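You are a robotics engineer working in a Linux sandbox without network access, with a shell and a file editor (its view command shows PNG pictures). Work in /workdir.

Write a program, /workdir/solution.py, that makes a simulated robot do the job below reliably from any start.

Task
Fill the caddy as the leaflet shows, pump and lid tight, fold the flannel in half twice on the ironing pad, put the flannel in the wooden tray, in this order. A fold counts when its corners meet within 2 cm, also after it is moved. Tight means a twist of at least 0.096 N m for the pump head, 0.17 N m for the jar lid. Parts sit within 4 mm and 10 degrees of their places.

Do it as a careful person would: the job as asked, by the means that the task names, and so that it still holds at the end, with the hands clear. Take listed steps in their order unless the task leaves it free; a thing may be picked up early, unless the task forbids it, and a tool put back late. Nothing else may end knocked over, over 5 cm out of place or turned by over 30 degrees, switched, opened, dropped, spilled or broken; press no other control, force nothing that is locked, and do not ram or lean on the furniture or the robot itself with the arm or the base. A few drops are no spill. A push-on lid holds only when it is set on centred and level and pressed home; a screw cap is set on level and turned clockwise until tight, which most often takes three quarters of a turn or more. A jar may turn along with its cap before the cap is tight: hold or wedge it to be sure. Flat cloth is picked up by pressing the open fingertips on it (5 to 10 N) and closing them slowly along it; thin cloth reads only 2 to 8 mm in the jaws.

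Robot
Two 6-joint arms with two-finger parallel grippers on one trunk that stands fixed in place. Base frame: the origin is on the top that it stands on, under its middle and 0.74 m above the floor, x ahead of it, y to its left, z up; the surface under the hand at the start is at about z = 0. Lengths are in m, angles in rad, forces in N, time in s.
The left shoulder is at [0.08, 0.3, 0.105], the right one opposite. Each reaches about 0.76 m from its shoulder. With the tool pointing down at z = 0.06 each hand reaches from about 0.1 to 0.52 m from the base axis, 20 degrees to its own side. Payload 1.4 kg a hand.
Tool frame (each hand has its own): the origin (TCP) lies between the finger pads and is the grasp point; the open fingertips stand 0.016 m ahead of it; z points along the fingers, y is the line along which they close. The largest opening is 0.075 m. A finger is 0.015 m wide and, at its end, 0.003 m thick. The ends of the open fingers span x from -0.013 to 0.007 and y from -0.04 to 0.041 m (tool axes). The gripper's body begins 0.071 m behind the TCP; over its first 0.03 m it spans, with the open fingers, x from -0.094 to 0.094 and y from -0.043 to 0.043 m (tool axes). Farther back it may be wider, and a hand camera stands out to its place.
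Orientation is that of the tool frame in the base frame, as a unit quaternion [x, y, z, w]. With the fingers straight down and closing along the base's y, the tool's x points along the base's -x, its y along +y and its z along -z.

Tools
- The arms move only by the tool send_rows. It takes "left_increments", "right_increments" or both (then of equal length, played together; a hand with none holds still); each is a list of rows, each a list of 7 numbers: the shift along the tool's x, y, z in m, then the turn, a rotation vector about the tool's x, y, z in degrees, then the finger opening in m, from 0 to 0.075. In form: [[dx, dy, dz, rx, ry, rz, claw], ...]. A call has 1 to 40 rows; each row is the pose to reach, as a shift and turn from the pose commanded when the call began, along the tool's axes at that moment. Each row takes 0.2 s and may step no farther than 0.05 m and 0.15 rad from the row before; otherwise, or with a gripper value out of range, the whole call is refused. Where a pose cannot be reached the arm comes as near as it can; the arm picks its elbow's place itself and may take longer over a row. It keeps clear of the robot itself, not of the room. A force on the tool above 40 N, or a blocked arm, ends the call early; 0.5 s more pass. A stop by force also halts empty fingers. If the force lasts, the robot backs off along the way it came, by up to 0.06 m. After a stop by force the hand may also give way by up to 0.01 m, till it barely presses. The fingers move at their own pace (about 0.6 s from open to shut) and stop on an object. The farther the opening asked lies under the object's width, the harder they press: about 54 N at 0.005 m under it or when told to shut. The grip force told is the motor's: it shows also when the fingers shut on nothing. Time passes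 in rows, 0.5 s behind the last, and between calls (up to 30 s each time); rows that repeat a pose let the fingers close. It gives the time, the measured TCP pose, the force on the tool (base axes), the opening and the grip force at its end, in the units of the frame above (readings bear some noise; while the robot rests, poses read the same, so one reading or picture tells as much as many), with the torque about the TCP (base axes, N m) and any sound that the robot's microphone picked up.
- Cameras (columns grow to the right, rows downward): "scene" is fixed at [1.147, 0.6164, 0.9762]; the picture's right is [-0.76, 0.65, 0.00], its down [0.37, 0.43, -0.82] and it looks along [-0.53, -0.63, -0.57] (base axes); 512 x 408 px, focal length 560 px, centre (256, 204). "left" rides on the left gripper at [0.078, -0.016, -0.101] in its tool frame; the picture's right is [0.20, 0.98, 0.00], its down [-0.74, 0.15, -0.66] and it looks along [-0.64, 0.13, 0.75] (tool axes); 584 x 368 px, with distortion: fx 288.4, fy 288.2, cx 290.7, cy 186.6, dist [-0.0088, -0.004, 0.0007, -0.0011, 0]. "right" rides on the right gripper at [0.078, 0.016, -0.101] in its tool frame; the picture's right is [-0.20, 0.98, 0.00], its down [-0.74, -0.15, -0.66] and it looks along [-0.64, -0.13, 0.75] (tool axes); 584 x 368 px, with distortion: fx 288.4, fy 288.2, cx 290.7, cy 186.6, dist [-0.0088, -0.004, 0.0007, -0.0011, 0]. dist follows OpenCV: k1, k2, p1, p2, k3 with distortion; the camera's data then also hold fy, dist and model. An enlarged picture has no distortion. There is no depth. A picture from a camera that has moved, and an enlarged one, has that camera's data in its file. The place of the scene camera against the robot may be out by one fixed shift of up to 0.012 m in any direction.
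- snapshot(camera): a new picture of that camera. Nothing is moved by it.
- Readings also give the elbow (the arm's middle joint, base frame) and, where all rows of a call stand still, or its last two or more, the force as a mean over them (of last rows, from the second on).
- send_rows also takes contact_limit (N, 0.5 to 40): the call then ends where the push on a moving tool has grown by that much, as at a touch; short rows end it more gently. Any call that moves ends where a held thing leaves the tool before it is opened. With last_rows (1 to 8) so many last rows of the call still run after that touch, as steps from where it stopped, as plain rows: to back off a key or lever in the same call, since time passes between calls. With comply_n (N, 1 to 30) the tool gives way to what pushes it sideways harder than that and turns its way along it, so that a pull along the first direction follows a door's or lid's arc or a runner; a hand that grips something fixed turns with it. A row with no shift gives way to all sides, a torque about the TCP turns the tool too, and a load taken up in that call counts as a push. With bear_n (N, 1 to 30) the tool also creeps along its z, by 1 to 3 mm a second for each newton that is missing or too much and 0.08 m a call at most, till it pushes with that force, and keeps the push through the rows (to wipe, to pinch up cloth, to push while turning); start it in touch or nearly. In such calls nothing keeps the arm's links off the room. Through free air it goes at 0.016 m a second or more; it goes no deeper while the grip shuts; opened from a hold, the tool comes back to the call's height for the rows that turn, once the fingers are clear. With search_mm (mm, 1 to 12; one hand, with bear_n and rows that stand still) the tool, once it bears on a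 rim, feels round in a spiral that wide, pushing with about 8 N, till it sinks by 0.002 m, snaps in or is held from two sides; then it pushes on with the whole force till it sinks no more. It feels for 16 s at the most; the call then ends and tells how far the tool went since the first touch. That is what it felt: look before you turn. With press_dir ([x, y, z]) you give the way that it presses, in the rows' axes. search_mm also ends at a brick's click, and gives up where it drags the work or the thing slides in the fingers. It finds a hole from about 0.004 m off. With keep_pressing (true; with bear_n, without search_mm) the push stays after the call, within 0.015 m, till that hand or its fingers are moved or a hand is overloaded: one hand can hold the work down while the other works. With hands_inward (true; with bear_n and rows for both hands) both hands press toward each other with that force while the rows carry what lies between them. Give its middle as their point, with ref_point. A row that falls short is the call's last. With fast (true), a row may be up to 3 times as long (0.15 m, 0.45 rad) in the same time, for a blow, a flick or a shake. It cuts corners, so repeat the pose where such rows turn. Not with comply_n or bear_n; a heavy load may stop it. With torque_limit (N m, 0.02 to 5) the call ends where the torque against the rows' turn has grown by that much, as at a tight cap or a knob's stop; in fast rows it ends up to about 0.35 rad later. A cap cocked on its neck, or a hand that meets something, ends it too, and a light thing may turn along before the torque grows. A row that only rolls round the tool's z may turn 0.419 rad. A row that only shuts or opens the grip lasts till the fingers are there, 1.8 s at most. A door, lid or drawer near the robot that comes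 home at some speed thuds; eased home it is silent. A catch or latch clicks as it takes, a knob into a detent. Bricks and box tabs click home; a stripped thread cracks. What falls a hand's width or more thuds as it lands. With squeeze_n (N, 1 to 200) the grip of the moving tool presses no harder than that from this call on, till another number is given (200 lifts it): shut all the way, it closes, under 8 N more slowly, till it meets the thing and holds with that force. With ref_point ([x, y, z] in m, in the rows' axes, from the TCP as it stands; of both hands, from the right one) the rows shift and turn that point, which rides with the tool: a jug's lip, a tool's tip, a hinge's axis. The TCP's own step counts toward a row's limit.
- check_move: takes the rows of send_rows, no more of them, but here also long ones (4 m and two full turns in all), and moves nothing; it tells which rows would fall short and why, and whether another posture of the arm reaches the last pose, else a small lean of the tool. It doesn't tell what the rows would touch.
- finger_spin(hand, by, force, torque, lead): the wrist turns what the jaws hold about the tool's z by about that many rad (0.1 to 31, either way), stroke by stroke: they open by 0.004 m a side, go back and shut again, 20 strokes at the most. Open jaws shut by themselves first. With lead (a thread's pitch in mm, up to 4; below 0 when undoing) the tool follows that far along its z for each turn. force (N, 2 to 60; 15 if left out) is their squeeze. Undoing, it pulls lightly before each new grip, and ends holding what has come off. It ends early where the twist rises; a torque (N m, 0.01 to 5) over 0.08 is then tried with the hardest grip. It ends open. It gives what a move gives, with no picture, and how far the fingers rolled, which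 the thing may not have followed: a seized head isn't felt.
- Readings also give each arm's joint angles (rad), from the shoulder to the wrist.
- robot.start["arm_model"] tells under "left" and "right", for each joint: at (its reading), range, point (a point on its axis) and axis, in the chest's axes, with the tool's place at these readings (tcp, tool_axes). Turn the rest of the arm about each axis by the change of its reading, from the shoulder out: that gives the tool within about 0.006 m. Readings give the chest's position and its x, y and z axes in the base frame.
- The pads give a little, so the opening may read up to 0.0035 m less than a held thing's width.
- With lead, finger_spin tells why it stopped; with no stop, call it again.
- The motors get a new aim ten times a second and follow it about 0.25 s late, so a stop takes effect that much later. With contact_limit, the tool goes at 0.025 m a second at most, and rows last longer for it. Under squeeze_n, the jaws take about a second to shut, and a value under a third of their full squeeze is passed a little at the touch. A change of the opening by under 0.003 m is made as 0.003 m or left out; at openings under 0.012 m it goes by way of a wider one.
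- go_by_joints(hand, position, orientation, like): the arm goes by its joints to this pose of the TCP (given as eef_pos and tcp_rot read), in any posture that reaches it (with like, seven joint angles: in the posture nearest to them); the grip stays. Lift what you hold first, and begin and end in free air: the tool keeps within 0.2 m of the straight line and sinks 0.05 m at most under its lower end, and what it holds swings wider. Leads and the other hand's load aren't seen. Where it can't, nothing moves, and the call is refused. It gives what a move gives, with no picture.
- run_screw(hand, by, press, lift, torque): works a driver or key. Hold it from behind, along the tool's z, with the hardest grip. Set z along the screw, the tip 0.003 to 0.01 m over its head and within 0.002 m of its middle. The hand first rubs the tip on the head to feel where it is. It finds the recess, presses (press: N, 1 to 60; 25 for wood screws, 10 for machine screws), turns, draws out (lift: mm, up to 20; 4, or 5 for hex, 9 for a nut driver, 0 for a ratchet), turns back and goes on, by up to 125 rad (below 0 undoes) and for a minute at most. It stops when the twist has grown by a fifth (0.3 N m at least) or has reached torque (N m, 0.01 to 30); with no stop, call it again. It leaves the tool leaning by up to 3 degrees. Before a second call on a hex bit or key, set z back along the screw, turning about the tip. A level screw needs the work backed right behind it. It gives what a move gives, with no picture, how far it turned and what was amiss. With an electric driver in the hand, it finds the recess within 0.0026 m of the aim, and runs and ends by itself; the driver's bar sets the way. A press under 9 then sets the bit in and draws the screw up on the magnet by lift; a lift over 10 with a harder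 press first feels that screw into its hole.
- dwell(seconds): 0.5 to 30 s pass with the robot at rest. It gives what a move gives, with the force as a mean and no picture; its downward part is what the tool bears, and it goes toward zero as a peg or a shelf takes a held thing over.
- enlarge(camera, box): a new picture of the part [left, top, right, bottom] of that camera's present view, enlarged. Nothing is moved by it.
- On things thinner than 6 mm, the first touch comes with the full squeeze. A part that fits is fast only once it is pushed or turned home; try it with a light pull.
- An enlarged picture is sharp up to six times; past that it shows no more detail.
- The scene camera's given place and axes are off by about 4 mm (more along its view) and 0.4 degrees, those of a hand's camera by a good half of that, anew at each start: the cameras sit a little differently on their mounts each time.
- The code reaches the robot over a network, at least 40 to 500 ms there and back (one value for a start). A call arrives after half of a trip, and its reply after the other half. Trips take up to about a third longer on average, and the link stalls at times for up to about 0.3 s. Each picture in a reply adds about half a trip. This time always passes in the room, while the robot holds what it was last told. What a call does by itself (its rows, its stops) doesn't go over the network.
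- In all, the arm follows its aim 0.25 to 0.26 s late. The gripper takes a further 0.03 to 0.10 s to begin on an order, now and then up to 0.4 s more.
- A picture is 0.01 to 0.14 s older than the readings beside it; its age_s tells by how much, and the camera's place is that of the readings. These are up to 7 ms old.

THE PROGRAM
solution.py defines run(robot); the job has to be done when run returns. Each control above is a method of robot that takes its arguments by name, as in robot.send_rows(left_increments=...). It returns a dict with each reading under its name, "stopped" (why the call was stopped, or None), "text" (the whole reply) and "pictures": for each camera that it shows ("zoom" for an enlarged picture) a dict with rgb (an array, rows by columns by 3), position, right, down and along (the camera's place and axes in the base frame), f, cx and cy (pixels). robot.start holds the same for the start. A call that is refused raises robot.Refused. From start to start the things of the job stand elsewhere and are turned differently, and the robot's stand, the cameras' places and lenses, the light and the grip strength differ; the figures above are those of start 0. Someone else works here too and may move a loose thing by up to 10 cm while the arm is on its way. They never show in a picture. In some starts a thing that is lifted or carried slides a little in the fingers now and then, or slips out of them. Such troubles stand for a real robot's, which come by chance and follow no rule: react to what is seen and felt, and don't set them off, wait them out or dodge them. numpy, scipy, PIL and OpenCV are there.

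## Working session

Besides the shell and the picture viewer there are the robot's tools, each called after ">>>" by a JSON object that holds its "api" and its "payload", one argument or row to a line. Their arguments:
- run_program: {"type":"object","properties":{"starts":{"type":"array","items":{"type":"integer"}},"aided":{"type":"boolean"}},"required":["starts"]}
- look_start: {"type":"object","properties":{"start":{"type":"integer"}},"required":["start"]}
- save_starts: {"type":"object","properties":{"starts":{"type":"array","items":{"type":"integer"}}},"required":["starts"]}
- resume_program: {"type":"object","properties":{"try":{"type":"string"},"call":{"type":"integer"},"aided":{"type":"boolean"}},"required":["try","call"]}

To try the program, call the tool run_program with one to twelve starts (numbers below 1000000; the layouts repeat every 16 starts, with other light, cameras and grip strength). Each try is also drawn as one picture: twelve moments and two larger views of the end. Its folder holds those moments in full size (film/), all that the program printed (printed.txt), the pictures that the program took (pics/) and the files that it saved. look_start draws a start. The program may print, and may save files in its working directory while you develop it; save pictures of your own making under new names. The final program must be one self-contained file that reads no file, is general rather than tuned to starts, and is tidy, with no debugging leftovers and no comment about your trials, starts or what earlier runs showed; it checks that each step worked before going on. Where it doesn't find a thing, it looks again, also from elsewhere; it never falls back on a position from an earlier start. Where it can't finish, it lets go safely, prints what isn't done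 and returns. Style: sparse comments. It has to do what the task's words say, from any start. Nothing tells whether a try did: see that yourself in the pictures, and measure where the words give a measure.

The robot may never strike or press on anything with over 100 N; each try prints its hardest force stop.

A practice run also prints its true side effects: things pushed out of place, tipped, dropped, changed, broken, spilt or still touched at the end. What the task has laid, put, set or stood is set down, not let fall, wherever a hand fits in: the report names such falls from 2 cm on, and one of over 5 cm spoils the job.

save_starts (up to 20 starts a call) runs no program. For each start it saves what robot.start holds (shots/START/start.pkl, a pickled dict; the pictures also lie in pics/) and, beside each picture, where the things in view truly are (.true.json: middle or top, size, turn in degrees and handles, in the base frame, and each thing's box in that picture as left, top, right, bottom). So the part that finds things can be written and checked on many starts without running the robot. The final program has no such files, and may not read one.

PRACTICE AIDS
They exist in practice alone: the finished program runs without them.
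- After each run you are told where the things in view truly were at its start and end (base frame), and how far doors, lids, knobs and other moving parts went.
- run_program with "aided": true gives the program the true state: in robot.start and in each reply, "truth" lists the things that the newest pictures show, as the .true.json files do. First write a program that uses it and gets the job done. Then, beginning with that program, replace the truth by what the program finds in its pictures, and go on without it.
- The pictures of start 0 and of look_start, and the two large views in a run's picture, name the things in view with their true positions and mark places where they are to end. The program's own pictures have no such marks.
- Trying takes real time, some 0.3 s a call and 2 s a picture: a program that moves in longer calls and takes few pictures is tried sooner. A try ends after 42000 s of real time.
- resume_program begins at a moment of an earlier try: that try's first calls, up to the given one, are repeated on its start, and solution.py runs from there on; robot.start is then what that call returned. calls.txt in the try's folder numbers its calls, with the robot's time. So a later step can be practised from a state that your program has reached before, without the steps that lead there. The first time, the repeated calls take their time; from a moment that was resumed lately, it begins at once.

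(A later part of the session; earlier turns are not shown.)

```bash
cd /workdir; cat src/p5_arm.py
```

```text
# ---------------------------------------------------------------- the arms

FINGER_SKIN = np.vstack([skin(piece, step) for piece, step in zip(FINGER, (4, 8, 16))])
FINGER_SLACK = np.interp(FINGER_SKIN[:, 2], (-0.06, 0), (3 * MM, 0))
LINK_SKINS = [(joint, skin(piece, 28)) for joint, piece in LINKS[2:]]
TIP = np.array([-1, 0, 11]) * MM
END = np.array([-1, 0, 16]) * MM
OPEN = 0.075
MARGIN = 10 * MM


class Arm:
    """Kinematics with the learnt errors of the readings, and moves given as true tool poses."""

    AXES = (Z, Y, Y, Y, X, Z)

    def __init__(self, robot, name, world):
        self.robot, self.name, self.world, self.lens = robot, name, world, name + ' lens'
        self.claw, self.gripping, self.held, self.q = OPEN, False, None, None
        self.measure(robot.start['arm_model'][name], np.array(robot.start['chest position']))
        side = 1 if name == 'right' else -1
        self.body = [np.array(piece) * MM for piece in hand_pieces(side)]
        self.body_skin = np.vstack([skin(piece, 14) for piece in hand_pieces(side)])
        world.arms[name] = self
        world.set(name + ' base', turn(Y, -1.2 * DEG), spread((8, 6, 5), (0.4, 0.3, 0.4)))
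        world.set(name + ' offsets', np.zeros(6), np.diag((np.array([0.8, 0.8, 1.8, 2.5, 2.5, 2.8]) * DEG) ** 2))
        world.set(name + ' sag', np.array([0, 0.07, 0, 0.5, 0.08, 0]) * DEG,
                  np.diag((np.array([0.01, 0.03, 0.1, 0.2, 0.15, 0.01]) * DEG) ** 2))
        world.set(name + ' play', np.eye(4), spread(0.6, 0.12))
        self.take(robot.start)
        self.command = self.reading
        self.mount = inv(self.reading) @ lens_pose(robot.start['pictures'][name])
        world.set(self.lens, self.mount, spread((2, 2, 3), 0.2), name)

    def measure(self, model, chest):
        used = [0, 1, 3, 4, 5, 6]
        point, axis = np.array(model['point'])[used] + chest, np.array(model['axis'])[used]
        tool = frame(Rotation.from_matrix(np.array(model['tool_axes']).T), np.array(model['tcp']) + chest)
        self.foot = np.r_[point[0, :2], point[1, 2]]
        self.lengths = (norm(point[1] - self.foot), norm(point[2] - point[1]), norm(point[3] - point[2]),
                        norm(np.cross(point[4] - point[3], axis[4])))
        self.wrist = carry(inv(tool), point[4:5] + axis[4] * ((point[3] - point[4]) @ axis[4]))[0] * [1, 0, 1]
        q = self.solve(tool)
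        sign = np.sign([F[:3, :3] @ a @ b for F, a, b in zip(self.frames(q), self.AXES, axis)])
        reach = np.array(model['range'])[used] - np.array(model['at'])[used, None]
        self.limits = np.sort(q[:, None] + sign[:, None] * reach)
        self.limits[2, 0] = 0.12

    def frames(self, q):
        out, upper, fore, link = self.lengths
        steps = self.foot, out * X, upper * Z, fore * Z, link * Z, 0 * Z
        T, frames = np.eye(4), []
        for step, axis, angle in zip(steps, self.AXES, np.moveaxis(q, -1, 0)):
            T = T @ shift(step) @ turn(axis, angle)
            frames.append(T)
        return frames + [T @ shift(-self.wrist)]

    def solve(self, T):
        out, upper, fore, link = self.lengths
        W = place_of(T @ shift(self.wrist)) - self.foot
        bearing = np.arctan2(W[..., 1], W[..., 0])
        R = turn(Z, -bearing) @ T
        lean = np.arctan2(R[..., 0, 2], R[..., 2, 2]) % (2 * np.pi)
        r = np.hypot(W[..., 0], W[..., 1]) - out - link * np.sin(lean)
        h = W[..., 2] - link * np.cos(lean)
        elbow = np.arccos(np.clip((r * r + h * h - upper ** 2 - fore ** 2) / (2 * upper * fore), -1, 1))
        shoulder = np.arctan2(r, h) - np.arctan2(fore * np.sin(elbow), upper + fore * np.cos(elbow))
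        return np.stack([bearing, shoulder, elbow, lean - shoulder - elbow, -np.arcsin(np.clip(R[..., 1, 2], -1, 1)),
                         np.arctan2(R[..., 1, 0], R[..., 1, 1])], -1)

    @staticmethod
    def load(q):
        """Rough torque of the arm's weight at each joint."""
        a, b, c = np.moveaxis(np.cumsum(q[..., 1:4], -1), -1, 0)
        wrist = np.sin(c) * (1.1 + 0.55 * np.cos(q[..., 4]))
        elbow = wrist + 5.1 * np.sin(b)
        return np.stack([0 * a, elbow + 8.3 * np.sin(a), elbow, wrist, -0.55 * np.cos(c) * np.sin(q[..., 4]), 0 * a], -1)

    def bend(self, q):
        return self.world.value[self.name + ' offsets'] + self.world.value[self.name + ' sag'] * self.load(q)

    def true_frames(self, q):
        return [self.world.value[self.name + ' base'] @ F for F in self.frames(q + self.bend(q))]

    def locate(self):
        value, slot = self.world.value, self.world.slot
        frames = self.true_frames(self.q)
        T = frames[-1] @ value[self.name + ' play']
        screws = np.array([adjoint(F)[:, 3:] @ axis for F, axis in zip(frames, self.AXES)]).T
        J = np.zeros((6, len(self.world.cov)))
        for part, block in (('base', adjoint(value[self.name + ' base'])), ('offsets', screws),
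                            ('sag', screws * self.load(self.q)), ('play', adjoint(T))):
            J[:, slot[self.name + ' ' + part]] = block
        return T, J

    @property
    def pose(self):
        return self.locate()[0]

    @property
    def tip(self):
        return tips(self.pose)

    @property
    def halted(self):
        return self.reply['stopped'] or 'out of reach' in self.reply['text'] and 'out of reach'

    def tool(self, q):
        return self.true_frames(q)[-1] @ self.world.value[self.name + ' play']

    def joints(self, T):
        """The joint readings that put the tool truly at T, and how far they keep from their limits."""
        value = self.world.value
        true = self.solve(inv(value[self.name + ' base']) @ T @ inv(value[self.name + ' play']))
        q = true - self.bend(true - self.bend(true))
        room = np.minimum(q - self.limits[:, 0], self.limits[:, 1] - q).min(-1)
        return q, np.minimum(room, true[..., 2] - self.limits[2, 0])

    @staticmethod
    def fingers(T, width):
        return [T @ np.diag([1, side, 1, 1]) @ shift(width / 2 * Y) for side in (1, -1)]

    def pieces(self, own=False):
        T = self.pose
        pieces = [carry(F, np.array(piece) * MM) for F in self.fingers(T, self.width) for piece in FINGER]
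        if own:
            return pieces + [carry(T, self.body[0])]
        frames = self.true_frames(self.q)
        return pieces + [carry(T, piece) for piece in self.body] + [carry(frames[j], piece * MM) for j, piece in LINKS]

    def take(self, reply):
        self.reply = reply
        self.width = reply[self.name + '_gripper_width']
        self.read(frame(Rotation.from_quat(reply[self.name + '_tcp_rot']), reply[self.name + '_eef_pos']))

    def read(self, reading):
        self.reading, q = reading, self.solve(reading)
        if self.q is not None:
            moved = np.minimum(abs(q - self.q).max() / 0.3, 1)
            self.world.loosen(self.name + ' play', moved * spread(0.5, 0.1))
        self.q = q

    def clearance(self, T, width, allow=None, load=None):
        """For each tool pose, the gap between the arm and all things; below zero where it can't reach."""
        poses = T.reshape(-1, 4, 4)
        q, room = self.joints(poses)
        gap, able = np.minimum(room, 0) - FAR, np.flatnonzero(room > 0.02)
        hand = [carry(F, FINGER_SKIN) for F in self.fingers(np.eye(4), width)] + [self.body_skin]
        slack = [FINGER_SLACK, FINGER_SLACK, np.full(len(self.body_skin), 4 * MM)]
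        if load is not None:
            hand, slack = hand + [load], slack + [np.zeros(len(load))]
        slack = np.concatenate(slack + [np.full(len(points), 8 * MM) for _, points in LINK_SKINS])
        for first in range(0, len(able), 300):
            some = able[first:first + 300]
            frames = self.true_frames(q[some])
            P = [carry(poses[some], np.vstack(hand))] + [carry(frames[j], points) for j, points in LINK_SKINS]
            gap[some] = (self.world.distance(np.concatenate(P, 1), allow or {}, self) - slack).min(1)
        return gap.reshape(T.shape[:-2])

    def sweep(self, a, b, shares):
        return self.tool(a + np.outer(shares, b - a))

    def within_reach(self, path):
        """The path with the hand swung out about its fingertips as far as the joints need it."""
        def swung(angles):
            axes = unit(np.cross(tips(path) - self.foot, Z)) * angles[..., None]
            return posed(small(np.concatenate([0 * axes, axes], -1)) @ path, tips(path))

        angles = np.arange(0, 52, 2)[:, None] * DEG + np.zeros(len(path))
        need = angles[(np.minimum(self.joints(swung(angles))[1], 0.2) - 0.02 * angles).argmax(0), 0]
        gone = np.r_[0, np.cumsum(norm(np.diff(tips(path), axis=0), axis=1))]
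        return swung((need - 4 * abs(gone[:, None] - gone)).max(1))

    def route(self, goal):
        """A clear way to the goal: the shortest through a random road map, checked edge by edge."""
        load = carry(self.world.value[self.held], SHAPES[self.held].skin) if self.held else None
        width = self.width if self.gripping else max(self.width, self.claw)
        ends = np.array([self.pose, goal])
        marks = np.array([[0, 0, 0.016], [0.09, 0, -0.11], [-0.09, 0, -0.08]])
        least = np.clip(self.clearance(ends, width, load=load), -FAR, MARGIN) - MM

        def lacks(T):
            away = norm(carry(T, marks)[:, None] - carry(ends, marks), axis=-1).max(-1)
            need = np.minimum((least + 0.15 * away).min(1), MARGIN)
            free = self.clearance(T, width, load=load)
            return (np.where(free > -FAR, free, np.where(away.min(1) < 0.02, FAR, -1)) < need)

        def steps(a, b):
            T = carry(self.sweep(a, b, np.linspace(0, 1, 9)), marks)
            return int(norm(np.diff(T, axis=0), axis=-1).max(1).sum() / (12 * MM)) + 2

        nodes, verdicts = np.array([self.q, self.joints(goal)[0]]), {}
        for count in (0, 60, 200, 500):
            share = RANDOM.uniform(-0.3, 1.3, (count, 1)).clip(0, 1)
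            q = RANDOM.uniform(0.2, 1, (count, 1)) * RANDOM.normal(0, (0.2, 0.15, 0.2, 0.25, 0.15, 0.5), (count, 6))
            q[:, 1] -= RANDOM.uniform(0.1, 0.5, count)
            if not count:
                share, q = np.repeat([[0], [0.5], [1]], 4, 0), np.outer(np.tile([0.1, 0.2, 0.3, 0.42], 3), -np.eye(6)[1])
            q = np.clip(q + nodes[0] + share * (nodes[1] - nodes[0]), self.limits[:, 0] + 0.1, self.limits[:, 1] - 0.1)
            T = self.true_frames(q)[-1]
            level = tilt_of(T @ self.world.value[self.held]) < 30 * DEG if self.held else True
            nodes = np.vstack([nodes, q[level & ~lacks(T)]])
            cost = norm((nodes[:, None] - nodes) * [2, 2, 1.5, 1, 1, 0.7], axis=-1)
            cost = (cost + 0.15 * cost ** 2 + 0.25) * (1 - np.eye(len(nodes)))
            for (a, b), clear in verdicts.items():
                cost[a, b] = cost[b, a] = cost[a, b] * clear
            for _ in range(60):
                length, before = dijkstra(cost, indices=1, return_predecessors=True)
                if np.isinf(length[0]):
                    break
                way = [0]
                while way[-1] != 1:
                    way.append(before[way[-1]])
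                for a, b in zip(way, way[1:]):
                    if (a, b) not in verdicts:
                        shares = np.linspace(0, 1, steps(nodes[a], nodes[b]) + 1)[1:-1]
                        verdicts[a, b] = not lacks(self.sweep(nodes[a], nodes[b], shares)).any()
                    if not verdicts[a, b]:
                        cost[a, b] = cost[b, a] = 0
                        break
                else:
                    return np.vstack([paced(self.sweep(nodes[a], nodes[b], np.linspace(0, 1, 300)))
                                      for a, b in zip(way, way[1:])])
        raise Trouble('the %s hand finds no clear way' % self.name)

    def rows(self, path, trust=0.3):
        """Rows count from the last command; trust is how much of the present lag behind it is made up for."""
        self.command = self.command @ small(trust * between(self.command, self.reading))
        steps = between(self.command, self.frames(self.joints(np.array(path))[0])[-1])
        return np.c_[steps[:, :3], steps[:, 3:] / DEG, np.full(len(steps), self.claw)].tolist()

    def moved(self, rows, reply):
        self.take(reply)
        self.command = self.command @ small(np.array(rows[-1][:6]) * ([1] * 3 + [DEG] * 3))
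        lag = between(self.command, self.reading)
        if self.halted or norm(lag[:3]) > 7 * MM or norm(lag[3:]) > 2 * DEG:
            self.command = self.reading

    def send(self, rows, **options):
        self.moved(rows, self.robot.send_rows(**{self.name + '_increments': rows}, **options))
        if 'bear_n' in options:
            self.command = self.reading
        return not self.halted

    def follow(self, path, trust=0.3, **options):
        """Sends the poses as rows; tells whether all of them ran."""
        return all(self.send(self.rows(path[i:i + 40], trust * (i == 0)), **options) for i in range(0, len(path), 40))

    def go(self, goal):
        if not self.follow(self.route(goal)):
            raise Trouble('the %s hand was stopped on its way: %s' % (self.name, self.halted))

    def glide(self, goal, step=0.03, **options):
        return self.follow(paced(straight(self.pose, goal), step), **options)

    def settle(self, goal, point=TIP, within=0.5 * MM, tries=6):
        """Creeps up on a pose against the joints' friction, till a point of the tool is there."""
        for _ in range(tries):
            miss = (carry(goal, point[None]) - carry(self.pose, point[None]))[0]
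            if norm(miss * [1, 1, 0.5]) < within and norm(between(self.pose, goal)[3:]) < DEG:
                return
            self.glide(goal, trust=0.8)

    def jaws(self, claw, squeeze=None):
        self.claw, self.gripping = float(min(claw, OPEN)), squeeze is not None
        self.send([[0] * 6 + [self.claw]] * 2, **({'squeeze_n': squeeze} if squeeze else {}))


def straight(A, B):
    return A @ small(np.outer(np.linspace(0, 1, 200), between(A, B)))


def paced(poses, step=0.035, angle=0.115):
    """Rows out of a dense run of poses, easing in and out."""
    moves = between(poses[:-1], poses[1:])
    gone = np.r_[0, np.cumsum(np.maximum(norm(moves[:, :3], axis=1) / step, norm(moves[:, 3:], axis=1) / angle))]
    n = int(gone[-1]) + 1 + (gone[-1] > 0.3) + (gone[-1] > 1)
    pace = np.minimum(np.minimum(np.arange(1, n + 1), np.arange(n, 0, -1)) / 2, 1)
    index = np.searchsorted(gone, gone[-1] * np.cumsum(pace)[:-1] / pace.sum())
    return poses[np.r_[index, -1]]


def tips(T):
    return carry(T, END[None])[..., 0, :]


def posed(T, tip):
    return shift(tip - tips(T)) @ T


def leaned(T, toward, degrees):
    return posed(turn(np.cross(toward, Z), degrees * DEG) @ T, tips(T))


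def through(poses):
    """A dense path on which the fingertips go straight from pose to pose."""
    shares = np.linspace(0, 1, 31)[1:, None]
    return np.vstack([posed(A @ small(shares * between(A, B)), tips(A) + shares * (tips(B) - tips(A)))
                      for A, B in zip(poses, poses[1:])])


def move(ways, step=12 * MM, trust=0.3):
    """Moves the hands together, each through as many poses of its own; tells whether they got there."""
    joints = {arm: np.vstack([arm.q, arm.joints(arm.within_reach(through([arm.pose, *way])))[0]]) for arm, way in ways.items()}
    twists = np.array([between(arm.tool(q[:-1]), arm.tool(q[1:])) for arm, q in joints.items()])
    gone = np.r_[0, np.cumsum(np.maximum(norm(twists[..., :3], axis=-1) / step, norm(twists[..., 3:], axis=-1) / 0.085).max(0))]
    marks = np.linspace(0, gone[-1], int(gone[-1]) + 2)[1:]
    for first in range(0, len(marks), 40):
        if not play({arm: arm.tool(np.transpose([np.interp(marks[first:first + 40], gone, angle) for angle in q.T]))
                     for arm, q in joints.items()}, trust * (first == 0)):
            return False
    return True


def play(paths, trust=0):
    rows = {arm: arm.rows(path, trust) for arm, path in paths.items()}
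    reply = next(iter(rows)).robot.send_rows(**{arm.name + '_increments': rows[arm] for arm in rows})
    for arm in rows:
        arm.moved(rows[arm], reply)
    return not arm.halted
```

```bash
cd /workdir; cat src/p8_cloth.py src/p9_run.py
```

```text
# ---------------------------------------------------------------- the flannel
# u runs away from the robot and v to its left, both along the cloth's sides.

SIDE = 0.282
SPAN = 0.207
SKEW = 14 * MM
PUSH = 1
OVER = (2 * MM, 12 * MM)


def heading(direction):
    return np.arctan2(direction[1], direction[0])


def at_height(p, z):
    return p * [1, 1, 0] + z * MM * Z


def arc(A, B):
    """Poses that carry a hem over from A to B without dragging the cloth below."""
    shares = np.linspace(0, 1, 7)[1:, None]
    shares = 0.6 * shares + 0.2 * (1 - np.cos(np.pi * shares))
    rise = 0.035 * (np.sin(np.pi * shares) + 1 - abs(2 * shares - 1))
    return posed(A @ small(shares * between(A, B)), tips(A) + shares * (tips(B) - tips(A)) + rise * Z)


class Outline:
    """The flannel's outline in a view, where no arm is in front of it."""

    def __init__(self, view):
        fine = cv2.resize(view.purple, None, fx=2, fy=2, interpolation=cv2.INTER_CUBIC)
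        if not view.cloth.any():
            raise Trouble('the flannel is not in sight')
        level = max(0.3 * np.median(view.purple[view.cloth]), 0.05)
        patches = cv2.findContours((fine > level).astype(np.uint8), cv2.RETR_EXTERNAL, cv2.CHAIN_APPROX_NONE)[0]
        patches = [(patch[:, 0] - 0.5) / 2 for patch in patches if cv2.contourArea(patch) > 1000]
        if not patches:
            raise Trouble('the flannel is not in sight')
        uv = np.array([np.vstack([np.roll(patch, k, 0) for patch in patches]) for k in (0, 6, -6)])
        self.eye, self.open = place_of(view.T), ~view.look_up(view.covered, uv[0])
        self.rays = np.dstack([(uv - view.centre) / view.f, np.ones(uv.shape[:2])]) @ view.T[:3, :3].T

    def points(self, z):
        return self.eye + self.rays * (z * MM - self.eye[2]) / self.rays[..., 2:]

    def extent(self, u, z):
        """The least rectangle round it: its middle, its axis nearest to u, and its sizes along and across that."""
        P = self.points(z)[0]
        angle = cv2.minAreaRect(P[:, :2].astype(np.float32) / MM)[2] * DEG
        axes = turn(Z, heading(u) + wrap(angle - heading(u), np.pi / 2))[:3, :3]
        P = P @ axes
        return axes @ (P.min(0) + P.max(0)) / 2, axes[:, 0], np.ptp(P, axis=0)[:2]

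    def beyond(self, point, outward, low, high, reach=0.035):
        """How far outward of the point the side beside it lies; a side that faces the camera shows its low edge."""
        P = self.points(low if (self.eye - point) @ outward > 0 else high) - point
        beside = (abs(P[0] @ np.cross(Z, outward)) < 15 * MM) & (abs(P[0] @ outward) < reach)
        beside &= self.open & (abs(unit(P[1] - P[2]) @ outward) < 0.5)
        return np.median(P[0, beside] @ outward) if beside.sum() > 10 else 0

    def corner(self, guess, inward, insets, high, reach=0.035):
        """A corner near the guess, from where its two sides lie at these distances from it."""
        for _ in range(2):
            for a, b, inset in zip(inward, inward[::-1], insets):
                guess = guess - a * self.beyond(guess + inset * MM * b, -a, 23.5, high, reach)
        return at_height(guess, 0)


class Flannel:
    """Folds the flannel toward the robot with both hands, then from left to right, and takes it to the tray."""

    def __init__(self, world, eyes, right, left):
        self.world, self.eyes, self.right, self.left = world, eyes, right, left
        self.u = X

    @property
    def axes(self):
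        return self.u, np.cross(Z, self.u)

    def look(self, arm):
        self.eyes.look([self.eyes.hand(arm), self.eyes.around(self.world['pad'], 0.19)])

    def outline(self, *names):
        corners = [carry(self.world[name], 1.15 * SHAPES[name].points) for name in names]
        view = self.eyes.zoom(np.vstack(corners + [points + 0.04 * Z for points in corners]))
        self.world.aim(view)
        return Outline(view)

    def level(self, arm, p, yaw, room=0.25):
        """Fingertips level at p and closing across the bearing yaw, as upright as the joints allow."""
        poses = posed(aimed(heading(self.u) + yaw * DEG, np.arange(0, 46, 2) * DEG), p)
        return poses[np.minimum(arm.joints(poses)[1], room).argmax()]

    def hover(self, arm, T, width):
        """Looks from over a pose, which tells how the arm errs there."""
        arm.claw, arm.gripping = width, False
        arm.go(arm.within_reach(raised(T, 0.04)[None])[0])
        self.look(arm)

    def pinch(self, arm, T, width, inner, force, least):
        """Presses the open fingertips on the cloth and shuts them; the finger on the inner side keeps its place."""
        def press(rows):
            return arm.send(rows, bear_n=force, press_dir=(-arm.command[2, :3]).tolist(), squeeze_n=40)

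        for force in (force, force + 1, force + 3):
            arm.glide(raised(T, 7 * MM), 8 * MM)
            arm.settle(raised(T, 6 * MM), END, 0.7 * MM, 2)
            press([[0] * 6 + [width]] * 8)
            arm.claw, arm.gripping = 0, True
            for _ in range(5):
                way = inner @ arm.command[:3, :3] / 2
                claws = np.r_[np.arange(arm.width - 8 * MM, 13 * MM, -8 * MM), 0, 0, 0]
                shifts = np.outer(arm.width + 8 * MM - np.maximum(claws - 8 * MM, 6 * MM), way)
                if press(np.c_[shifts, 0 * shifts, claws].tolist()):
                    break
            if arm.width > least * MM:
                return
            arm.jaws(width)
            arm.glide(raised(arm.pose, 0.025))
            arm.command = arm.reading
        raise Trouble('the %s hand gets no hold of the flannel' % arm.name)

    @staticmethod
    def carry(ways, step=12 * MM, settle=0):
        arrived = move(ways, step)
        for _ in range(settle):
            if arrived and max(norm(tips(way[-1]) - arm.tip) for arm, way in ways.items()) > 1.5 * MM:
                arrived = move({arm: [posed(arm.pose, tips(way[-1]))] for arm, way in ways.items()}, trust=0.9)
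        if not arrived or min(arm.width for arm in ways) < MM:
            raise Trouble('the flannel was not carried through: %s' % (next(iter(ways)).halted or 'it slipped'))

    def lift(self, arms, height):
        self.carry({arm: [raised(arm.pose, height)] for arm in arms})
        for arm in arms:
            arm.command = arm.reading

    @staticmethod
    def let_go(arms, width, back):
        for arm in arms:
            arm.claw, arm.gripping = width, False
        play({arm: [arm.pose] * 3 for arm in arms})
        for arm in arms:
            move({arm: [raised(arm.pose @ shift(-away * Z), up) for away, up in ((0.03, 0.003), (back, 0.04))]})

    def stand_clear(self):
        for arm, spot, yaw in ((self.left, (0.19, 0, 0), 0), (self.right, (0.14, -0.04, 0), -40)):
            rest = posed(aimed(yaw * DEG, 0), at_height(arm.foot + spot, 125))
            if norm(arm.tip - tips(rest)) > 0.03:
                arm.go(arm.within_reach(rest[None])[0])

    def far_grips(self):
        """The right hand takes the far side next to its corner, the left hand takes its corner on the diagonal."""
        corners = carry(self.world['flannel'], CORNERS * MM) + 25 * MM * Z
        self.u = unit(np.cross(corners[2] - corners[3], Z))
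        u, v = self.axes
        return (leaned(self.level(self.right, corners[0] + 43 * MM * v - 16 * MM * u, -90, 0.05), -u, 3),
                self.level(self.left, corners[1] - 21.5 * MM * unit(u + v), -45)), corners

    def near_grips(self, middle, held):
        """Where the hands lay the far corners on the near ones; they lean so that the corners flop outward."""
        u, v = self.axes
        return [leaned(posed(aimed(heading(u) - yaw * DEG, 0), at_height(
            middle + (length - OVER[0]) * u + (side * (SPAN - 2 * MM) / 2 - SKEW) * v, 42)), toward, 40)
            for length, side, yaw, toward in zip(held, (-1, 1), (90, 135), (u, unit(u - v)))]

    def first_fold(self):
        arms = right, left = self.right, self.left
        widths = 57 * MM, 67 * MM
        for i, arm in enumerate(arms):
            near = self.far_grips()[1][2:].mean(0)
            pull = np.clip(0.225 - near[0], 0.03, 0.07)
            self.hover(arm, self.near_grips(near + pull * self.u, (0.043, 0.031))[i], 0.05)
            self.hover(arm, self.far_grips()[0][i], widths[i])
        grips, (u, v) = self.far_grips()[0], self.axes
        self.world.forget('flannel')
        self.pinch(left, grips[1], widths[1], -unit(u + v), 6, 1.5)
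        self.pinch(right, grips[0], widths[0], -u, 6, 1.5)
        self.lift(arms, 12 * MM)
        slack = SPAN - (left.tip - right.tip) @ v
        taut = {arm: shift(4 * MM * Z + side * slack / 2 * v) @ arm.pose for arm, side in zip(arms, (-1, 1))}
        self.carry({arm: [T, shift(pull * u + 4 * MM * v + 8 * MM * Z) @ T] for arm, T in taut.items()}, settle=1)
        outline = self.outline('pad')
        near = [outline.corner(arm.tip - length * MM * u - side * inset * MM * v, (u, side * v), (22, 22), 27.3, 0.015)
                for arm, length, inset, side in zip(arms, (238.5, 251), (46, 25), (1, -1))]
        self.u = unit(np.cross(near[1] - near[0], Z))
        goals = self.near_grips(np.mean(near, 0), [SIDE - (arm.tip - p) @ self.u for arm, p in zip(arms, near)])
        self.carry({arm: [shift(15 * MM * Z - 20 * MM * u) @ arm.pose] for arm in arms})
        self.carry({arm: arc(arm.pose, goal) for arm, goal in zip(arms, goals)}, 15 * MM, 2)
        self.let_go(arms, 0.03, 0.036)

    def second_fold(self, outline, middle, size):
        arm, (u, v) = self.right, self.axes
        ends = [outline.corner(middle - size[0] / 2 * u - side * size[1] / 2 * v, (u, side * v), insets, 32.5)
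                for side, insets in ((1, (22, 25)), (-1, (35, 50)))]
        self.u = unit(np.cross(ends[1] - ends[0], Z))
        u, v = self.axes

        def landing(end, held):
            return leaned(posed(aimed(heading(u), 0), at_height(end + 0.052 * u + (held - OVER[1]) * v, 50)), v, 45)

        self.hover(arm, landing(ends[0] + 0.05 * v, 0.055), 0.05)
        grip = leaned(self.level(arm, at_height(ends[1] + 0.05 * u - (16 * MM + SKEW / 2) * v, 31), 0), -v, 6)
        self.hover(arm, grip, OPEN)
        self.pinch(arm, grip, OPEN, -PUSH * v, 8, 5)
        self.lift([arm], 12 * MM)
        self.carry({arm: [shift(0.06 * v + 0.01 * Z) @ arm.pose]})
        outline = self.outline('pad')
        end = outline.corner(ends[0] + ((arm.tip - ends[0]) @ v - 0.227) * v - 0.019 * u, (u, v), (22, 25), 32)
        goal = landing(end, SIDE - (arm.tip - end) @ v)
        self.carry({arm: [shift(15 * MM * Z - 20 * MM * v) @ arm.pose]})
        self.carry({arm: arc(arm.pose, goal)}, 15 * MM, 2)
        self.let_go([arm], 0.03, 0.07)

    def to_tray(self, outline, middle, size):
        """Lifts the stack by its open end, where all layers are held, and trails it down into the tray."""
        arm, (u, v) = self.right, self.axes
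        end = outline.corner(middle - size[0] / 2 * u - size[1] / 2 * v, (u, v), (40, 40), 45)
        grip = leaned(posed(aimed(heading(u), 0), at_height(end + 0.04 * u + 25 * MM * v, 40)), v, 25)
        self.hover(arm, grip, 0.07)
        self.pinch(arm, grip, 0.07, v, 8, 6.5)
        self.lift([arm], 0.03)
        tray = self.world['tray']
        self.u = turn(Z, heading(u) + wrap(yaw_of(tray) - heading(u), np.pi / 2))[:3, 0]

        def over_tray(along, z, lean):
            p = at_height(place_of(tray) - 0.03 * self.u + along * MM * self.axes[1], z)
            return leaned(posed(aimed(heading(self.u), 0), p), self.axes[1], lean)

        up = [posed(leaned(arm.pose, v, 15), at_height(arm.tip + along * v, z)) for along, z in ((0.05, 110), (0.1, 160))]
        self.carry({arm: up + [over_tray(45, 160, 35)]}, 18 * MM)
        self.carry({arm: [over_tray(*key) for key in ((45, 120, 35), (10, 80, 35), (-22, 45, 27), (-35, 22, 20))]}, 11 * MM)
        self.let_go([arm], 0.05, 0.05)

    def finish(self):
        """Does whichever step the flannel's outline calls for, till it lies folded in the tray."""
        world = self.world
        for _ in range(6):
            self.stand_clear()
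            self.eyes.look([self.eyes.hand(self.right), self.eyes.scene()])
            outline = self.outline('pad', 'tray')
            middle = outline.extent(self.u, 25)[0]
            place = min(('pad', 'tray'), key=lambda name: norm(place_of(world[name]) - middle))
            outline = self.outline(place)
            middle, self.u, size = outline.extent(self.u, 30 if place == 'pad' else 25)
            if place == 'tray':
                return
            elif size.min() > 0.22:
                self.first_fold()
            elif size.max() > 0.22:
                self.second_fold(outline, middle, size)
            else:
                self.to_tray(outline, middle, size)
        raise Trouble('the flannel is not in the tray')


def run(robot):
    world = Map()
    eyes = Eyes(robot, world)
    right, left = Arm(robot, 'right', world), Arm(robot, 'left', world)
    caddy = Caddy(world, eyes, right)
    caddy.survey()
    for name in PARTS:
        if name not in ('pump', 'lid'):
            caddy.install(name)
    Flannel(world, eyes, right, left).finish()
```

```bash
cd /workdir; cat src/p1_geo.py src/p4_map.py; cat dev/xf.py dev/xe.py dev/sim.py
```

```text
"""Fill the guest caddy, fold the flannel twice and lay it in the wooden tray.

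Edge models of the things are fitted to the scene and hand pictures in one filter, which also
learns how far the arms' readings are off. Every move is planned against that map.
"""
from collections import namedtuple
from functools import cached_property

import cv2
import numpy as np
from numpy.linalg import inv, norm
from scipy.sparse.csgraph import dijkstra
from scipy.spatial import ConvexHull
from scipy.spatial.transform import Rotation

MM = 1e-3
DEG = np.pi / 180
X, Y, Z = np.eye(3)
RANDOM = np.random.default_rng(0)


class Trouble(Exception):
    """A step did not work out."""


# ---------------------------------------------------------------- poses

def unit(v):
    return v / np.maximum(norm(v, axis=-1, keepdims=True), 1e-12)


def wrap(angle, period=2 * np.pi):
    return (angle + period / 2) % period - period / 2


def small(twist):
    """Pose from a shift and a rotation vector."""
    twist = np.asarray(twist, float)
    rows = twist.reshape(-1, 6)
    T = np.tile(np.eye(4), (len(rows), 1, 1))
    T[:, :3, :3] = Rotation.from_rotvec(rows[:, 3:]).as_matrix()
    T[:, :3, 3] = rows[:, :3]
    return T.reshape(*twist.shape[:-1], 4, 4)


def shift(p):
    p = np.asarray(p, float)
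    T = np.tile(np.eye(4), (*p.shape[:-1], 1, 1))
    T[..., :3, 3] = p
    return T


def turn(axis, angle):
    return small(np.multiply.outer(angle, np.r_[0, 0, 0, axis]))


def frame(rotation, p):
    T = shift(p)
    T[:3, :3] = rotation.as_matrix()
    return T


def between(A, B):
    """The twist, in A's axes, that takes A to B."""
    D = inv(A) @ B
    turned = Rotation.from_matrix(D[..., :3, :3].reshape(-1, 3, 3)).as_rotvec()
    return np.concatenate([D[..., :3, 3], turned.reshape(*D.shape[:-2], 3)], -1)


def carry(T, points):
    return points @ np.swapaxes(T[..., :3, :3], -1, -2) + T[..., None, :3, 3]


def adjoint(T):
    R = T[:3, :3]
    return np.block([[R, np.cross(T[:3, 3], R.T).T], [np.zeros((3, 3)), R]])


def place_of(T):
    return T[..., :3, 3]


def yaw_of(T):
    return np.arctan2(T[..., 1, 0] - T[..., 0, 1], T[..., 0, 0] + T[..., 1, 1])


def tilt_of(T):
    return np.arccos(np.clip(T[..., 2, 2], -1, 1))


def upright(T):
    return shift(place_of(T)) @ turn(Z, yaw_of(T))


def raised(T, height):
    return shift(np.multiply.outer(height, Z)) @ T


def aimed(yaw, pitch):
    """Fingers down, then swung out by pitch toward the bearing yaw."""
    return turn(Z, yaw) @ turn(Y, np.pi - np.asarray(pitch))


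def spread(shift_sd, turn_sd):
    return np.diag(np.r_[np.broadcast_to(shift_sd, 3) * MM, np.broadcast_to(turn_sd, 3) * DEG] ** 2)


# ---------------------------------------------------------------- the map

ON_TABLE = spread((15, 15, 0.03), (0.02, 0.02, 6))
POST_RADIUS = 0.06
FAR = 0.03


def within(P, corners, margin):
    return ((P > corners.min(0) - margin) & (P < corners.max(0) + margin)).all(-1)


class Map:
    """Poses of things and cameras and the errors of the arms, with one covariance for all."""

    def __init__(self):
        self.value, self.slot, self.parent, self.arms = {}, {}, {}, {}
        self.cov = np.zeros((0, 0))
        self.things = []

    def set(self, name, value, cov, parent=None):
        if name not in self.slot:
            self.slot[name] = slice(len(self.cov), len(self.cov) + 6)
            self.cov = np.pad(self.cov, (0, 6))
        at = self.slot[name]
        self.cov[at, :] = self.cov[:, at] = 0
        self.cov[at, at] = cov
        self.value[name], self.parent[name] = value, parent
        if name in SHAPES and name not in self.things:
            self.things.append(name)

    def forget(self, name):
        self.things = [other for other in self.things if name not in (other, self.parent[other])]

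    def put(self, name, T, cov, parent=None):
        self.set(name, inv(self[parent]) @ T if parent else T, cov, parent)

    def loosen(self, name, cov):
        self.cov[self.slot[name], self.slot[name]] += cov

    def state(self):
        return dict(self.value), self.cov.copy()

    def restore(self, state):
        self.value, self.cov = dict(state[0]), state[1].copy()

    def locate(self, name):
        """The pose in the room, and how it moves with the unknowns."""
        if name is None:
            return np.eye(4), np.zeros((6, len(self.cov)))
        if name in self.arms:
            return self.arms[name].locate()
        T, J = self.locate(self.parent[name])
        T = T @ self.value[name]
        J[:, self.slot[name]] += adjoint(T)
        return T, J

    def __getitem__(self, name):
        return self.locate(name)[0]

    def doubt(self, name):
        """Covariance of a pose in its own axes."""
        T, J = self.locate(name)
        J = adjoint(inv(T)) @ J
        return J @ self.cov @ J.T

    def distance(self, P, allow, mover=None):
        """How far the points are from the table, the things and the rest of the robot, up to FAR, plus allowances."""
        flat = P.reshape(-1, 3)
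        d = np.minimum(np.minimum(flat[:, 2], np.hypot(flat[:, 0], flat[:, 1]) - POST_RADIUS), FAR)
        layers = {}
        for name in self.things:
            if allow.get(name, 0) < 1 and self.parent[name] not in self.arms:
                T, shape = self[name], SHAPES[name]
                corners = carry(T, shape.points)
                low, high = corners.min(0) - FAR - abs(shape.radii).max(), corners.max(0) + FAR + abs(shape.radii).max()
                layer = int(high[2] / 0.05) + 1
                if layer not in layers:
                    index = np.flatnonzero(flat[:, 2] < 0.05 * layer)
                    layers[layer] = index, flat[index, 0], flat[index, 1]
                index, x, y = layers[layer]
                near = index[(x > low[0]) & (x < high[0]) & (y > low[1]) & (y < high[1])]
                d[near] = np.minimum(d[near], shape.distance(carry(inv(T), flat[near]), name == 'tray') + allow.get(name, 0))
        for pieces in (arm.pieces() for arm in self.arms.values() if mover not in (None, arm)):
            index = np.flatnonzero(within(flat, np.vstack(pieces), 2 * FAR))
            for piece in pieces * bool(len(index)):
                near = index[within(flat[index], piece, 2 * FAR)]
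                d[near] = np.minimum(d[near], convex(piece)(flat[near]) - 12 * MM)
        return d.reshape(P.shape[:-1])

    def aim(self, view):
        """Gives the view its pose and tint; masks the arms, and the flannel once it has no known shape."""
        view.T, view.covered = self[view.camera], False
        for arm in self.arms.values():
            own = view.camera == arm.lens
            doubt = 2 * self.cov[self.slot[arm.lens]][2].max() ** 0.5 if own else 0.8 * np.trace(self.doubt(arm.name)[:3, :3]) ** 0.5
            view.covered = view.covered | view.cover(arm.pieces(own), 2 * MM + doubt)
        view.mask = view.covered | view.cloth & ('flannel' not in self.things)
        tints = [np.zeros((8, 3))]
        for name in self.things:
            uv = view.project(carry(self[name], SHAPES[name].patches))
            tints.append(view.look_up(view.image, uv[view.shows(uv)]) - SHAPES[name].colour)
        view.tint = np.median(np.vstack(tints), 0)

    def in_sight(self, view):
        """Per thing, the edge points that nothing hides."""
        poses = {name: self[name] for name in self.things}
        eye, seen = place_of(view.T), {}
        for name, T in poses.items():
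            P = carry(T, SHAPES[name].outline(place_of(inv(T) @ view.T)))
            index = np.flatnonzero(view.shows(view.project(P)))
            for other, To in poses.items():
                if len(index):
                    back = inv(To)
                    index = index[~SHAPES[other].hides(carry(back, P[index]), carry(back, eye[None])[0])]
            if len(index) >= 6:
                seen[name] = index
        return seen

    def models(self, view):
        for name, index in view.seen.items():
            yield (name, SHAPES[name], index) + self.locate(name)
        for arm in self.arms.values():
            if view.camera == arm.lens and not arm.gripping and arm.width > 0.045:
                J = arm.locate()[1]
                for T in arm.fingers(self[arm.name], arm.width):
                    yield 'fingers', FINGER_EDGES, slice(None), T, J

    def fit(self, views, delta=None):
        """Iterated Kalman update on the edges in the views; notes in each how well the things match."""
        prior, information = dict(self.value), inv(self.cov)
        delta = np.zeros(len(self.cov)) if delta is None else delta
        for step, width in enumerate((1, 1, 0.7, 0.5, 0.3, 0.15, 0, 0, None)):
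            for name, value in prior.items():
                change = delta[self.slot[name]]
                self.value[name] = value + change if value.ndim == 1 else value @ small(change)
            if width is None:
                break
            H, b = information.copy(), -information @ delta
            for view in views:
                if step in (0, 4):
                    self.aim(view)
                    view.seen = self.in_sight(view)
                view.T, lens = self.locate(view.camera)
                view.match = {}
                for name, shape, index, T, J in self.models(view):
                    P = carry(T, shape.outline(place_of(inv(T) @ view.T), index))
                    probes = np.stack([0 * P + X, 0 * P + Y, 0 * P + Z, shape.tangents[index] @ T[:3, :3].T])
                    uv = view.project(P)
                    slopes = (view.project(P + 1e-5 * probes) - uv) / 1e-5
                    normal = unit(slopes[3])[:, ::-1] * [-1, 1]
                    G = (slopes[:3] * normal).sum(-1).T
                    A, J = np.c_[G, np.cross(P, G)], J - lens
                    unsure = np.sqrt(((A @ (J @ self.cov @ J.T)) * A).sum(1).mean())
                    span = int(2.5 + width * min(2 + 2.5 * unsure, 7))
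                    offset, strength = view.find_edges(uv, normal, span)
                    noise = np.hypot(0.6, shape.rough * norm(G, axis=1))
                    weight = strength / (1 + (2.5 * offset / (noise * span)) ** 2) ** 1.5 / (2 * noise) ** 2
                    H += J.T @ ((A.T * weight) @ A) @ J
                    b += J.T @ (A.T @ (weight * offset))
                    view.match[name] = (abs(offset) < 1.5 * noise) * np.minimum(2 * strength, 1)
            delta = delta + np.linalg.solve(H, b)
        self.cov = inv(H)
        self.cov = (self.cov + self.cov.T) / 2
        for view in views:
            view.T = self[view.camera]

    def align(self, view):
        """A first guess for fit, when the camera's pose is too uncertain for it."""
        self.aim(view)
        T, J = self.locate(view.camera)
        J = adjoint(inv(T)) @ J
        cov = J @ self.cov @ J.T + spread(0.5, 0.1)
        sure = inv(cov)
        seen = {name: index[::max(2, len(index) // 60)] for name, index in self.in_sight(view).items()
                if self.parent[name] not in self.arms and name != 'leaflet'}
        if not seen:
            return None
        P = np.vstack([carry(inv(T) @ self[name], SHAPES[name].points[index]) for name, index in seen.items()])
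        flow = ((view.pixels(carry(small(1e-5 * np.eye(6)), P)) - view.pixels(P)) / 1e-5).reshape(6, -1)

        def rate(twists, blur):
            back, merit = inv(T @ small(twists)), -0.004 * (twists @ sure * twists).sum(1)
            for name, index in seen.items():
                at = back @ self[name]
                merit += len(index) / len(P) * (view.edge_evidence(SHAPES[name], at, blur, index)
                                                + 0.1 * blur * view.colour_evidence(SHAPES[name], at))
            return merit

        def step(twists, scale):
            stride = inv(4 * sure + flow @ flow.T / len(P) / (4 * scale) ** 2)
            return twists + RANDOM.multivariate_normal(np.zeros(6), stride, len(twists))

        guesses = RANDOM.multivariate_normal(np.zeros(6), 1.5 * cov, 2500)
        return self.cov @ J.T @ sure @ anneal(rate, guesses, step, (6, 5, 4, 3, 3, 2, 2, 1))[0]

    def overlap(self, name, T):
        """Whether the thing, at each of the poses, would be inside another one."""
        P, inside = carry(T, SHAPES[name].patches[::2]), np.zeros(len(T), bool)
        for other in self.things:
            To, shape = self[other], SHAPES[other]
            if name not in (other, self.parent[other]):
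                near = norm(place_of(T) - place_of(To), axis=1) < 1.5 * (shape.size + SHAPES[name].size)
                inside[near] |= (shape.distance(carry(inv(To), P[near]), False) < -MM).any(-1)
        return inside

    def search(self, name, views, guesses, scatter, index=None):
        """The pose near the guesses at which the views show the thing best, and its merit."""
        shape = SHAPES[name]
        index = slice(None, None, max(1, len(shape.points) // 100)) if index is None else index
        scatter = np.array(scatter) * ([1] * 5 + [shape.period > 0])

        for view in views:
            self.aim(view)
            view.mask = view.covered | view.cloth & (name != 'flannel')
            view.mask |= view.cover([carry(self[other], SHAPES[other].outline(place_of(inv(self[other]) @ view.T)))
                                     for other in self.things if SHAPES[other].size < 0.1
                                     and other not in (name, self.parent.get(name)) and self.parent[other] != name], -MM)

        def colour(T, cap):
            return sum(np.minimum(view.colour_evidence(shape, inv(view.T) @ T), cap) for view in views)

        def rate(T, blur):
            edges = sum(view.edge_evidence(shape, inv(view.T) @ T, blur, index) for view in views)
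            return edges + colour(T, 0.12 * blur + 0.1) - 2 * (T[:, 2, 3] < MM) * self.overlap(name, T)

        def step(T, scale):
            twists = RANDOM.normal(size=(len(T), 6)) * scatter * scale * RANDOM.uniform(0.2, 1, (len(T), 1))
            twists[::7, 5] += (shape.period > 0) * (scale > 0.3) * (name != 'flannel') * RANDOM.integers(4, size=len(T[::7])) * np.pi / 2
            return T @ small(twists)

        guesses = guesses[np.argsort(-colour(guesses, 1))[:3000]]
        return anneal(rate, guesses[np.argsort(self.overlap(name, guesses), kind='stable')[:900]], step)

    def search_table(self, name, views, about, reach, swing=np.pi):
        """The same for a thing that stands on the table, within reach of a pose."""
        shape = SHAPES[name]
        twists = RANDOM.uniform(-1, 1, (15000, 6)) * [reach, reach, 0, 0, 0, swing * (shape.period > 0)]
        step = 5 * MM + 0.1 * shape.size
        about = shift(place_of(about) * [1, 1, 0]) @ turn(Z, yaw_of(about))
        return self.search(name, views, about @ small(twists), (step, step, 0, 0, 0, step / shape.size))


def experiment(robot):
    global SKEW,PUSH
    world=Map();eyes=Eyes(robot,world);R,L=Arm(robot,'right',world),Arm(robot,'left',world);V=variant();STATE['more']=1
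    SKEW=(.012,.022)[V%2];PUSH=(1,1.25)[V//2%2];log('@ V',I(SKEW),PUSH);STATE['stage']='flat'
    Caddy(world,eyes,R).survey();Flannel(world,eyes,R,L).finish();log('@ DONE')
SHOTS=[]
def I(x): return str((np.array(x)*1000).round().astype(int).tolist()).replace(' ','')
def variant():
    C=np.array([[324,-249],[297,-300],[319,-263],[293,-262],[310,-254],[309,-246],[305,-259],[294,-261],[331,-259],[312,-304],[322,-287],[331,-239],[309,-305],[327,-246],[329,-242],[299,-311]])
    return int(norm(C-np.array(STATE['truth']['flannel']['centre'][:2])*1000,axis=1).argmin())
def keep(rgb,tag):
    im=cv2.resize(rgb[:,:,::-1],(358,286),interpolation=cv2.INTER_AREA);cv2.putText(im,tag,(3,14),0,0.5,(0,0,255),1);SHOTS.append(im)
    cv2.imwrite('shots.jpg',sheet(SHOTS,4))
def tcorners(): return np.array(STATE['truth']['flannel']['own_corners']) if 'flannel' in STATE['truth'] else np.zeros((4,3))
def cshot(F,tag,view=None):
    view=view or F.eyes.around(F.world['pad'],.17,.1);keep(view.rgb,tag);c=tcorners();B=np.array(F.axes);log('#',tag,I(c))
    pickle.dump(dict(state=state_of(F.eyes),picture=view.picture,corners=c,tag=tag),open('shot%03d.pkl'%STATE['calls'],'wb'))
    if tag=='first_fold': log('@ F1',I([B@(c[3]-c[0]),B@(c[2]-c[1])]))
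    if tag in('second_fold','to_tray'): log('@',tag[:3].upper(),I([B@(c[i]-c.mean(0)) for i in(3,0,1,2)]),'**%.0f**'%(1000*norm(c[:,None,:2]-c[:,:2],axis=-1).max()))
_outline=Flannel.outline
def outline(self,*names):
    _z=self.eyes.zoom;got=[];self.eyes.zoom=lambda p:got.append(_z(p)) or got[0]
    try: return _outline(self,*names)
    finally:
        del self.eyes.zoom
        if len(names)==1: cshot(self,STATE.pop('stage','held'),got[0]);ckpt(self.eyes)
Flannel.outline=outline
def staged(n):
    f=getattr(Flannel,n)
    def g(self,*a):
        log('>',n,*[I(x) for x in a[1:]]);f(self,*a);STATE['stage']=n
    setattr(Flannel,n,g)
for n in('first_fold','second_fold','to_tray'): staged(n)
_pinch=Flannel.pinch
def pinch(self,arm,T,*a):
    _pinch(self,arm,T,*a);log('@ nip',arm.name[0],I(np.array(self.axes)@(arm.tip-tips(T))),'w%.1f'%(arm.width*1000))
Flannel.pinch=pinch
_corner=Outline.corner
def corner(self,guess,inward,*a):
    r=_corner(self,guess,inward,*a);log('corner',I(r),'from guess',I(np.array(inward)@(r-guess)));return r
Outline.corner=corner
_letgo=Flannel.let_go
def let_go(self,arms,*a):
    if STATE.get('more'): cshot(self,'laid')
    _letgo(arms,*a)
Flannel.let_go=let_go
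"kinematic dry run: perfect arms, no pictures"
exec(open('/workdir/dev/t6.py').read().split("if __name__")[0])
def why(a,tt,wd):
    g=a.clearance(tt,wd,dict(pad=1,flannel=1,tray=.004));T=tt[g.argmin()];q=a.joints(T)[0];fr=a.true_frames(q);o=[b for b in a.world.arms.values() if b is not a][0]
    parts={'hand':carry(T,a.body_skin)};parts.update({'link%d'%i:carry(fr[j],p) for i,(j,p) in enumerate(LINK_SKINS)})
    r=[(convex(pc)(P).min(),n,'piece%d'%k) for n,P in parts.items() for k,pc in enumerate(o.pieces())]+[(np.hypot(P[:,0],P[:,1]).min()-.06,n,'post') for n,P in parts.items()]
    b=min(r);return '%.0f %s %s'%(b[0]*1000,*b[1:]),(a.joints(tt)[0][a.joints(tt)[1].argmin()]/DEG).round()
class Dry:
    def __init__(s,w): s.w=w;s.n=0
    def send_rows(s,**k):
        r=dict(stopped=None,text='')
        for n,a in s.w.arms.items():
            T=a.command;wd=a.width
            if n+'_increments' in k:
                rows=np.array(k[n+'_increments'],float);json.dumps(k);P=small(rows[:,:6]*([1]*3+[DEG]*3));D=between(np.vstack([np.eye(4)[None],P[:-1]]),P)
                assert len(rows)<=40 and norm(D[:,:3],axis=1).max()<.05 and norm(D[:,3:],axis=1).max()<.15,(norm(D[:,:3],axis=1).max(),norm(D[:,3:],axis=1).max())
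                Ts=a.command@P;T=Ts[-1];wd=max(rows[-1,6],.008);s.n+=len(rows)*.2+.7
                q=a.solve(Ts);tt=a.tool(q);room=a.joints(tt)[1].min();gap=a.clearance(tt,wd,dict(pad=1,flannel=1,tray=.004)).min()
                if room<.05 or gap<.004: print('   ',n,s.where,'room %.2f gap %.0f'%(room,gap*1000),place_of(T),why(a,tt,wd))
            r.update({n+'_gripper_width':wd,n+'_tcp_rot':Rotation.from_matrix(T[:3,:3]).as_quat(),n+'_eef_pos':T[:3,3]})
        return r
class NoOutline:
    def corner(s,g,*a): return at_height(g,0)
for st in eval(sys.argv[1]+','):
    w,E,R,L=truemap(st);rb=Dry(w);R.robot=L.robot=rb;t0=time.time()
    f=[t for t in json.load(open(f'shots/{st}/pics/000_scene.true.json'))['things'] if t['name']=='flannel'][0];c=np.array(f['own_corners']);d=c[0]-c[3]+c[1]-c[2]
    w.set('flannel',shift(c.mean(0)*[1,1,0])@turn(Z,np.arctan2(d[1],d[0]))@shift(-CORNERS.mean(0)*MM),ON_TABLE)
    if 'tray' not in w.things: w.set('tray',shift([.3,.1,0]),ON_TABLE)
    for n,p in PARTS.items(): w.set(n,seat_of(n),ON_TABLE,p.base)
    F=Flannel(w,E,R,L);F.look=lambda a:None;F.outline=lambda *a:NoOutline();m=place_of(w['flannel'])
    print(st)
    rb.where='clear';F.stand_clear();rb.where='f1';F.first_fold();rb.where='clear';F.stand_clear();u,v=F.axes;m=m+(np.clip(.225-m[0]+.138,.03,.07)-.07)*u
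    rb.where='f2';F.second_fold(NoOutline(),m,np.array([.145,.29]));rb.where='clear';F.stand_clear()
    rb.where='tray';F.to_tray(NoOutline(),m-.02*v,np.array([.155,.155]));F.stand_clear();print('   sim %.0f s, cpu %.0f'%(rb.n,time.time()-t0),flush=True)
```

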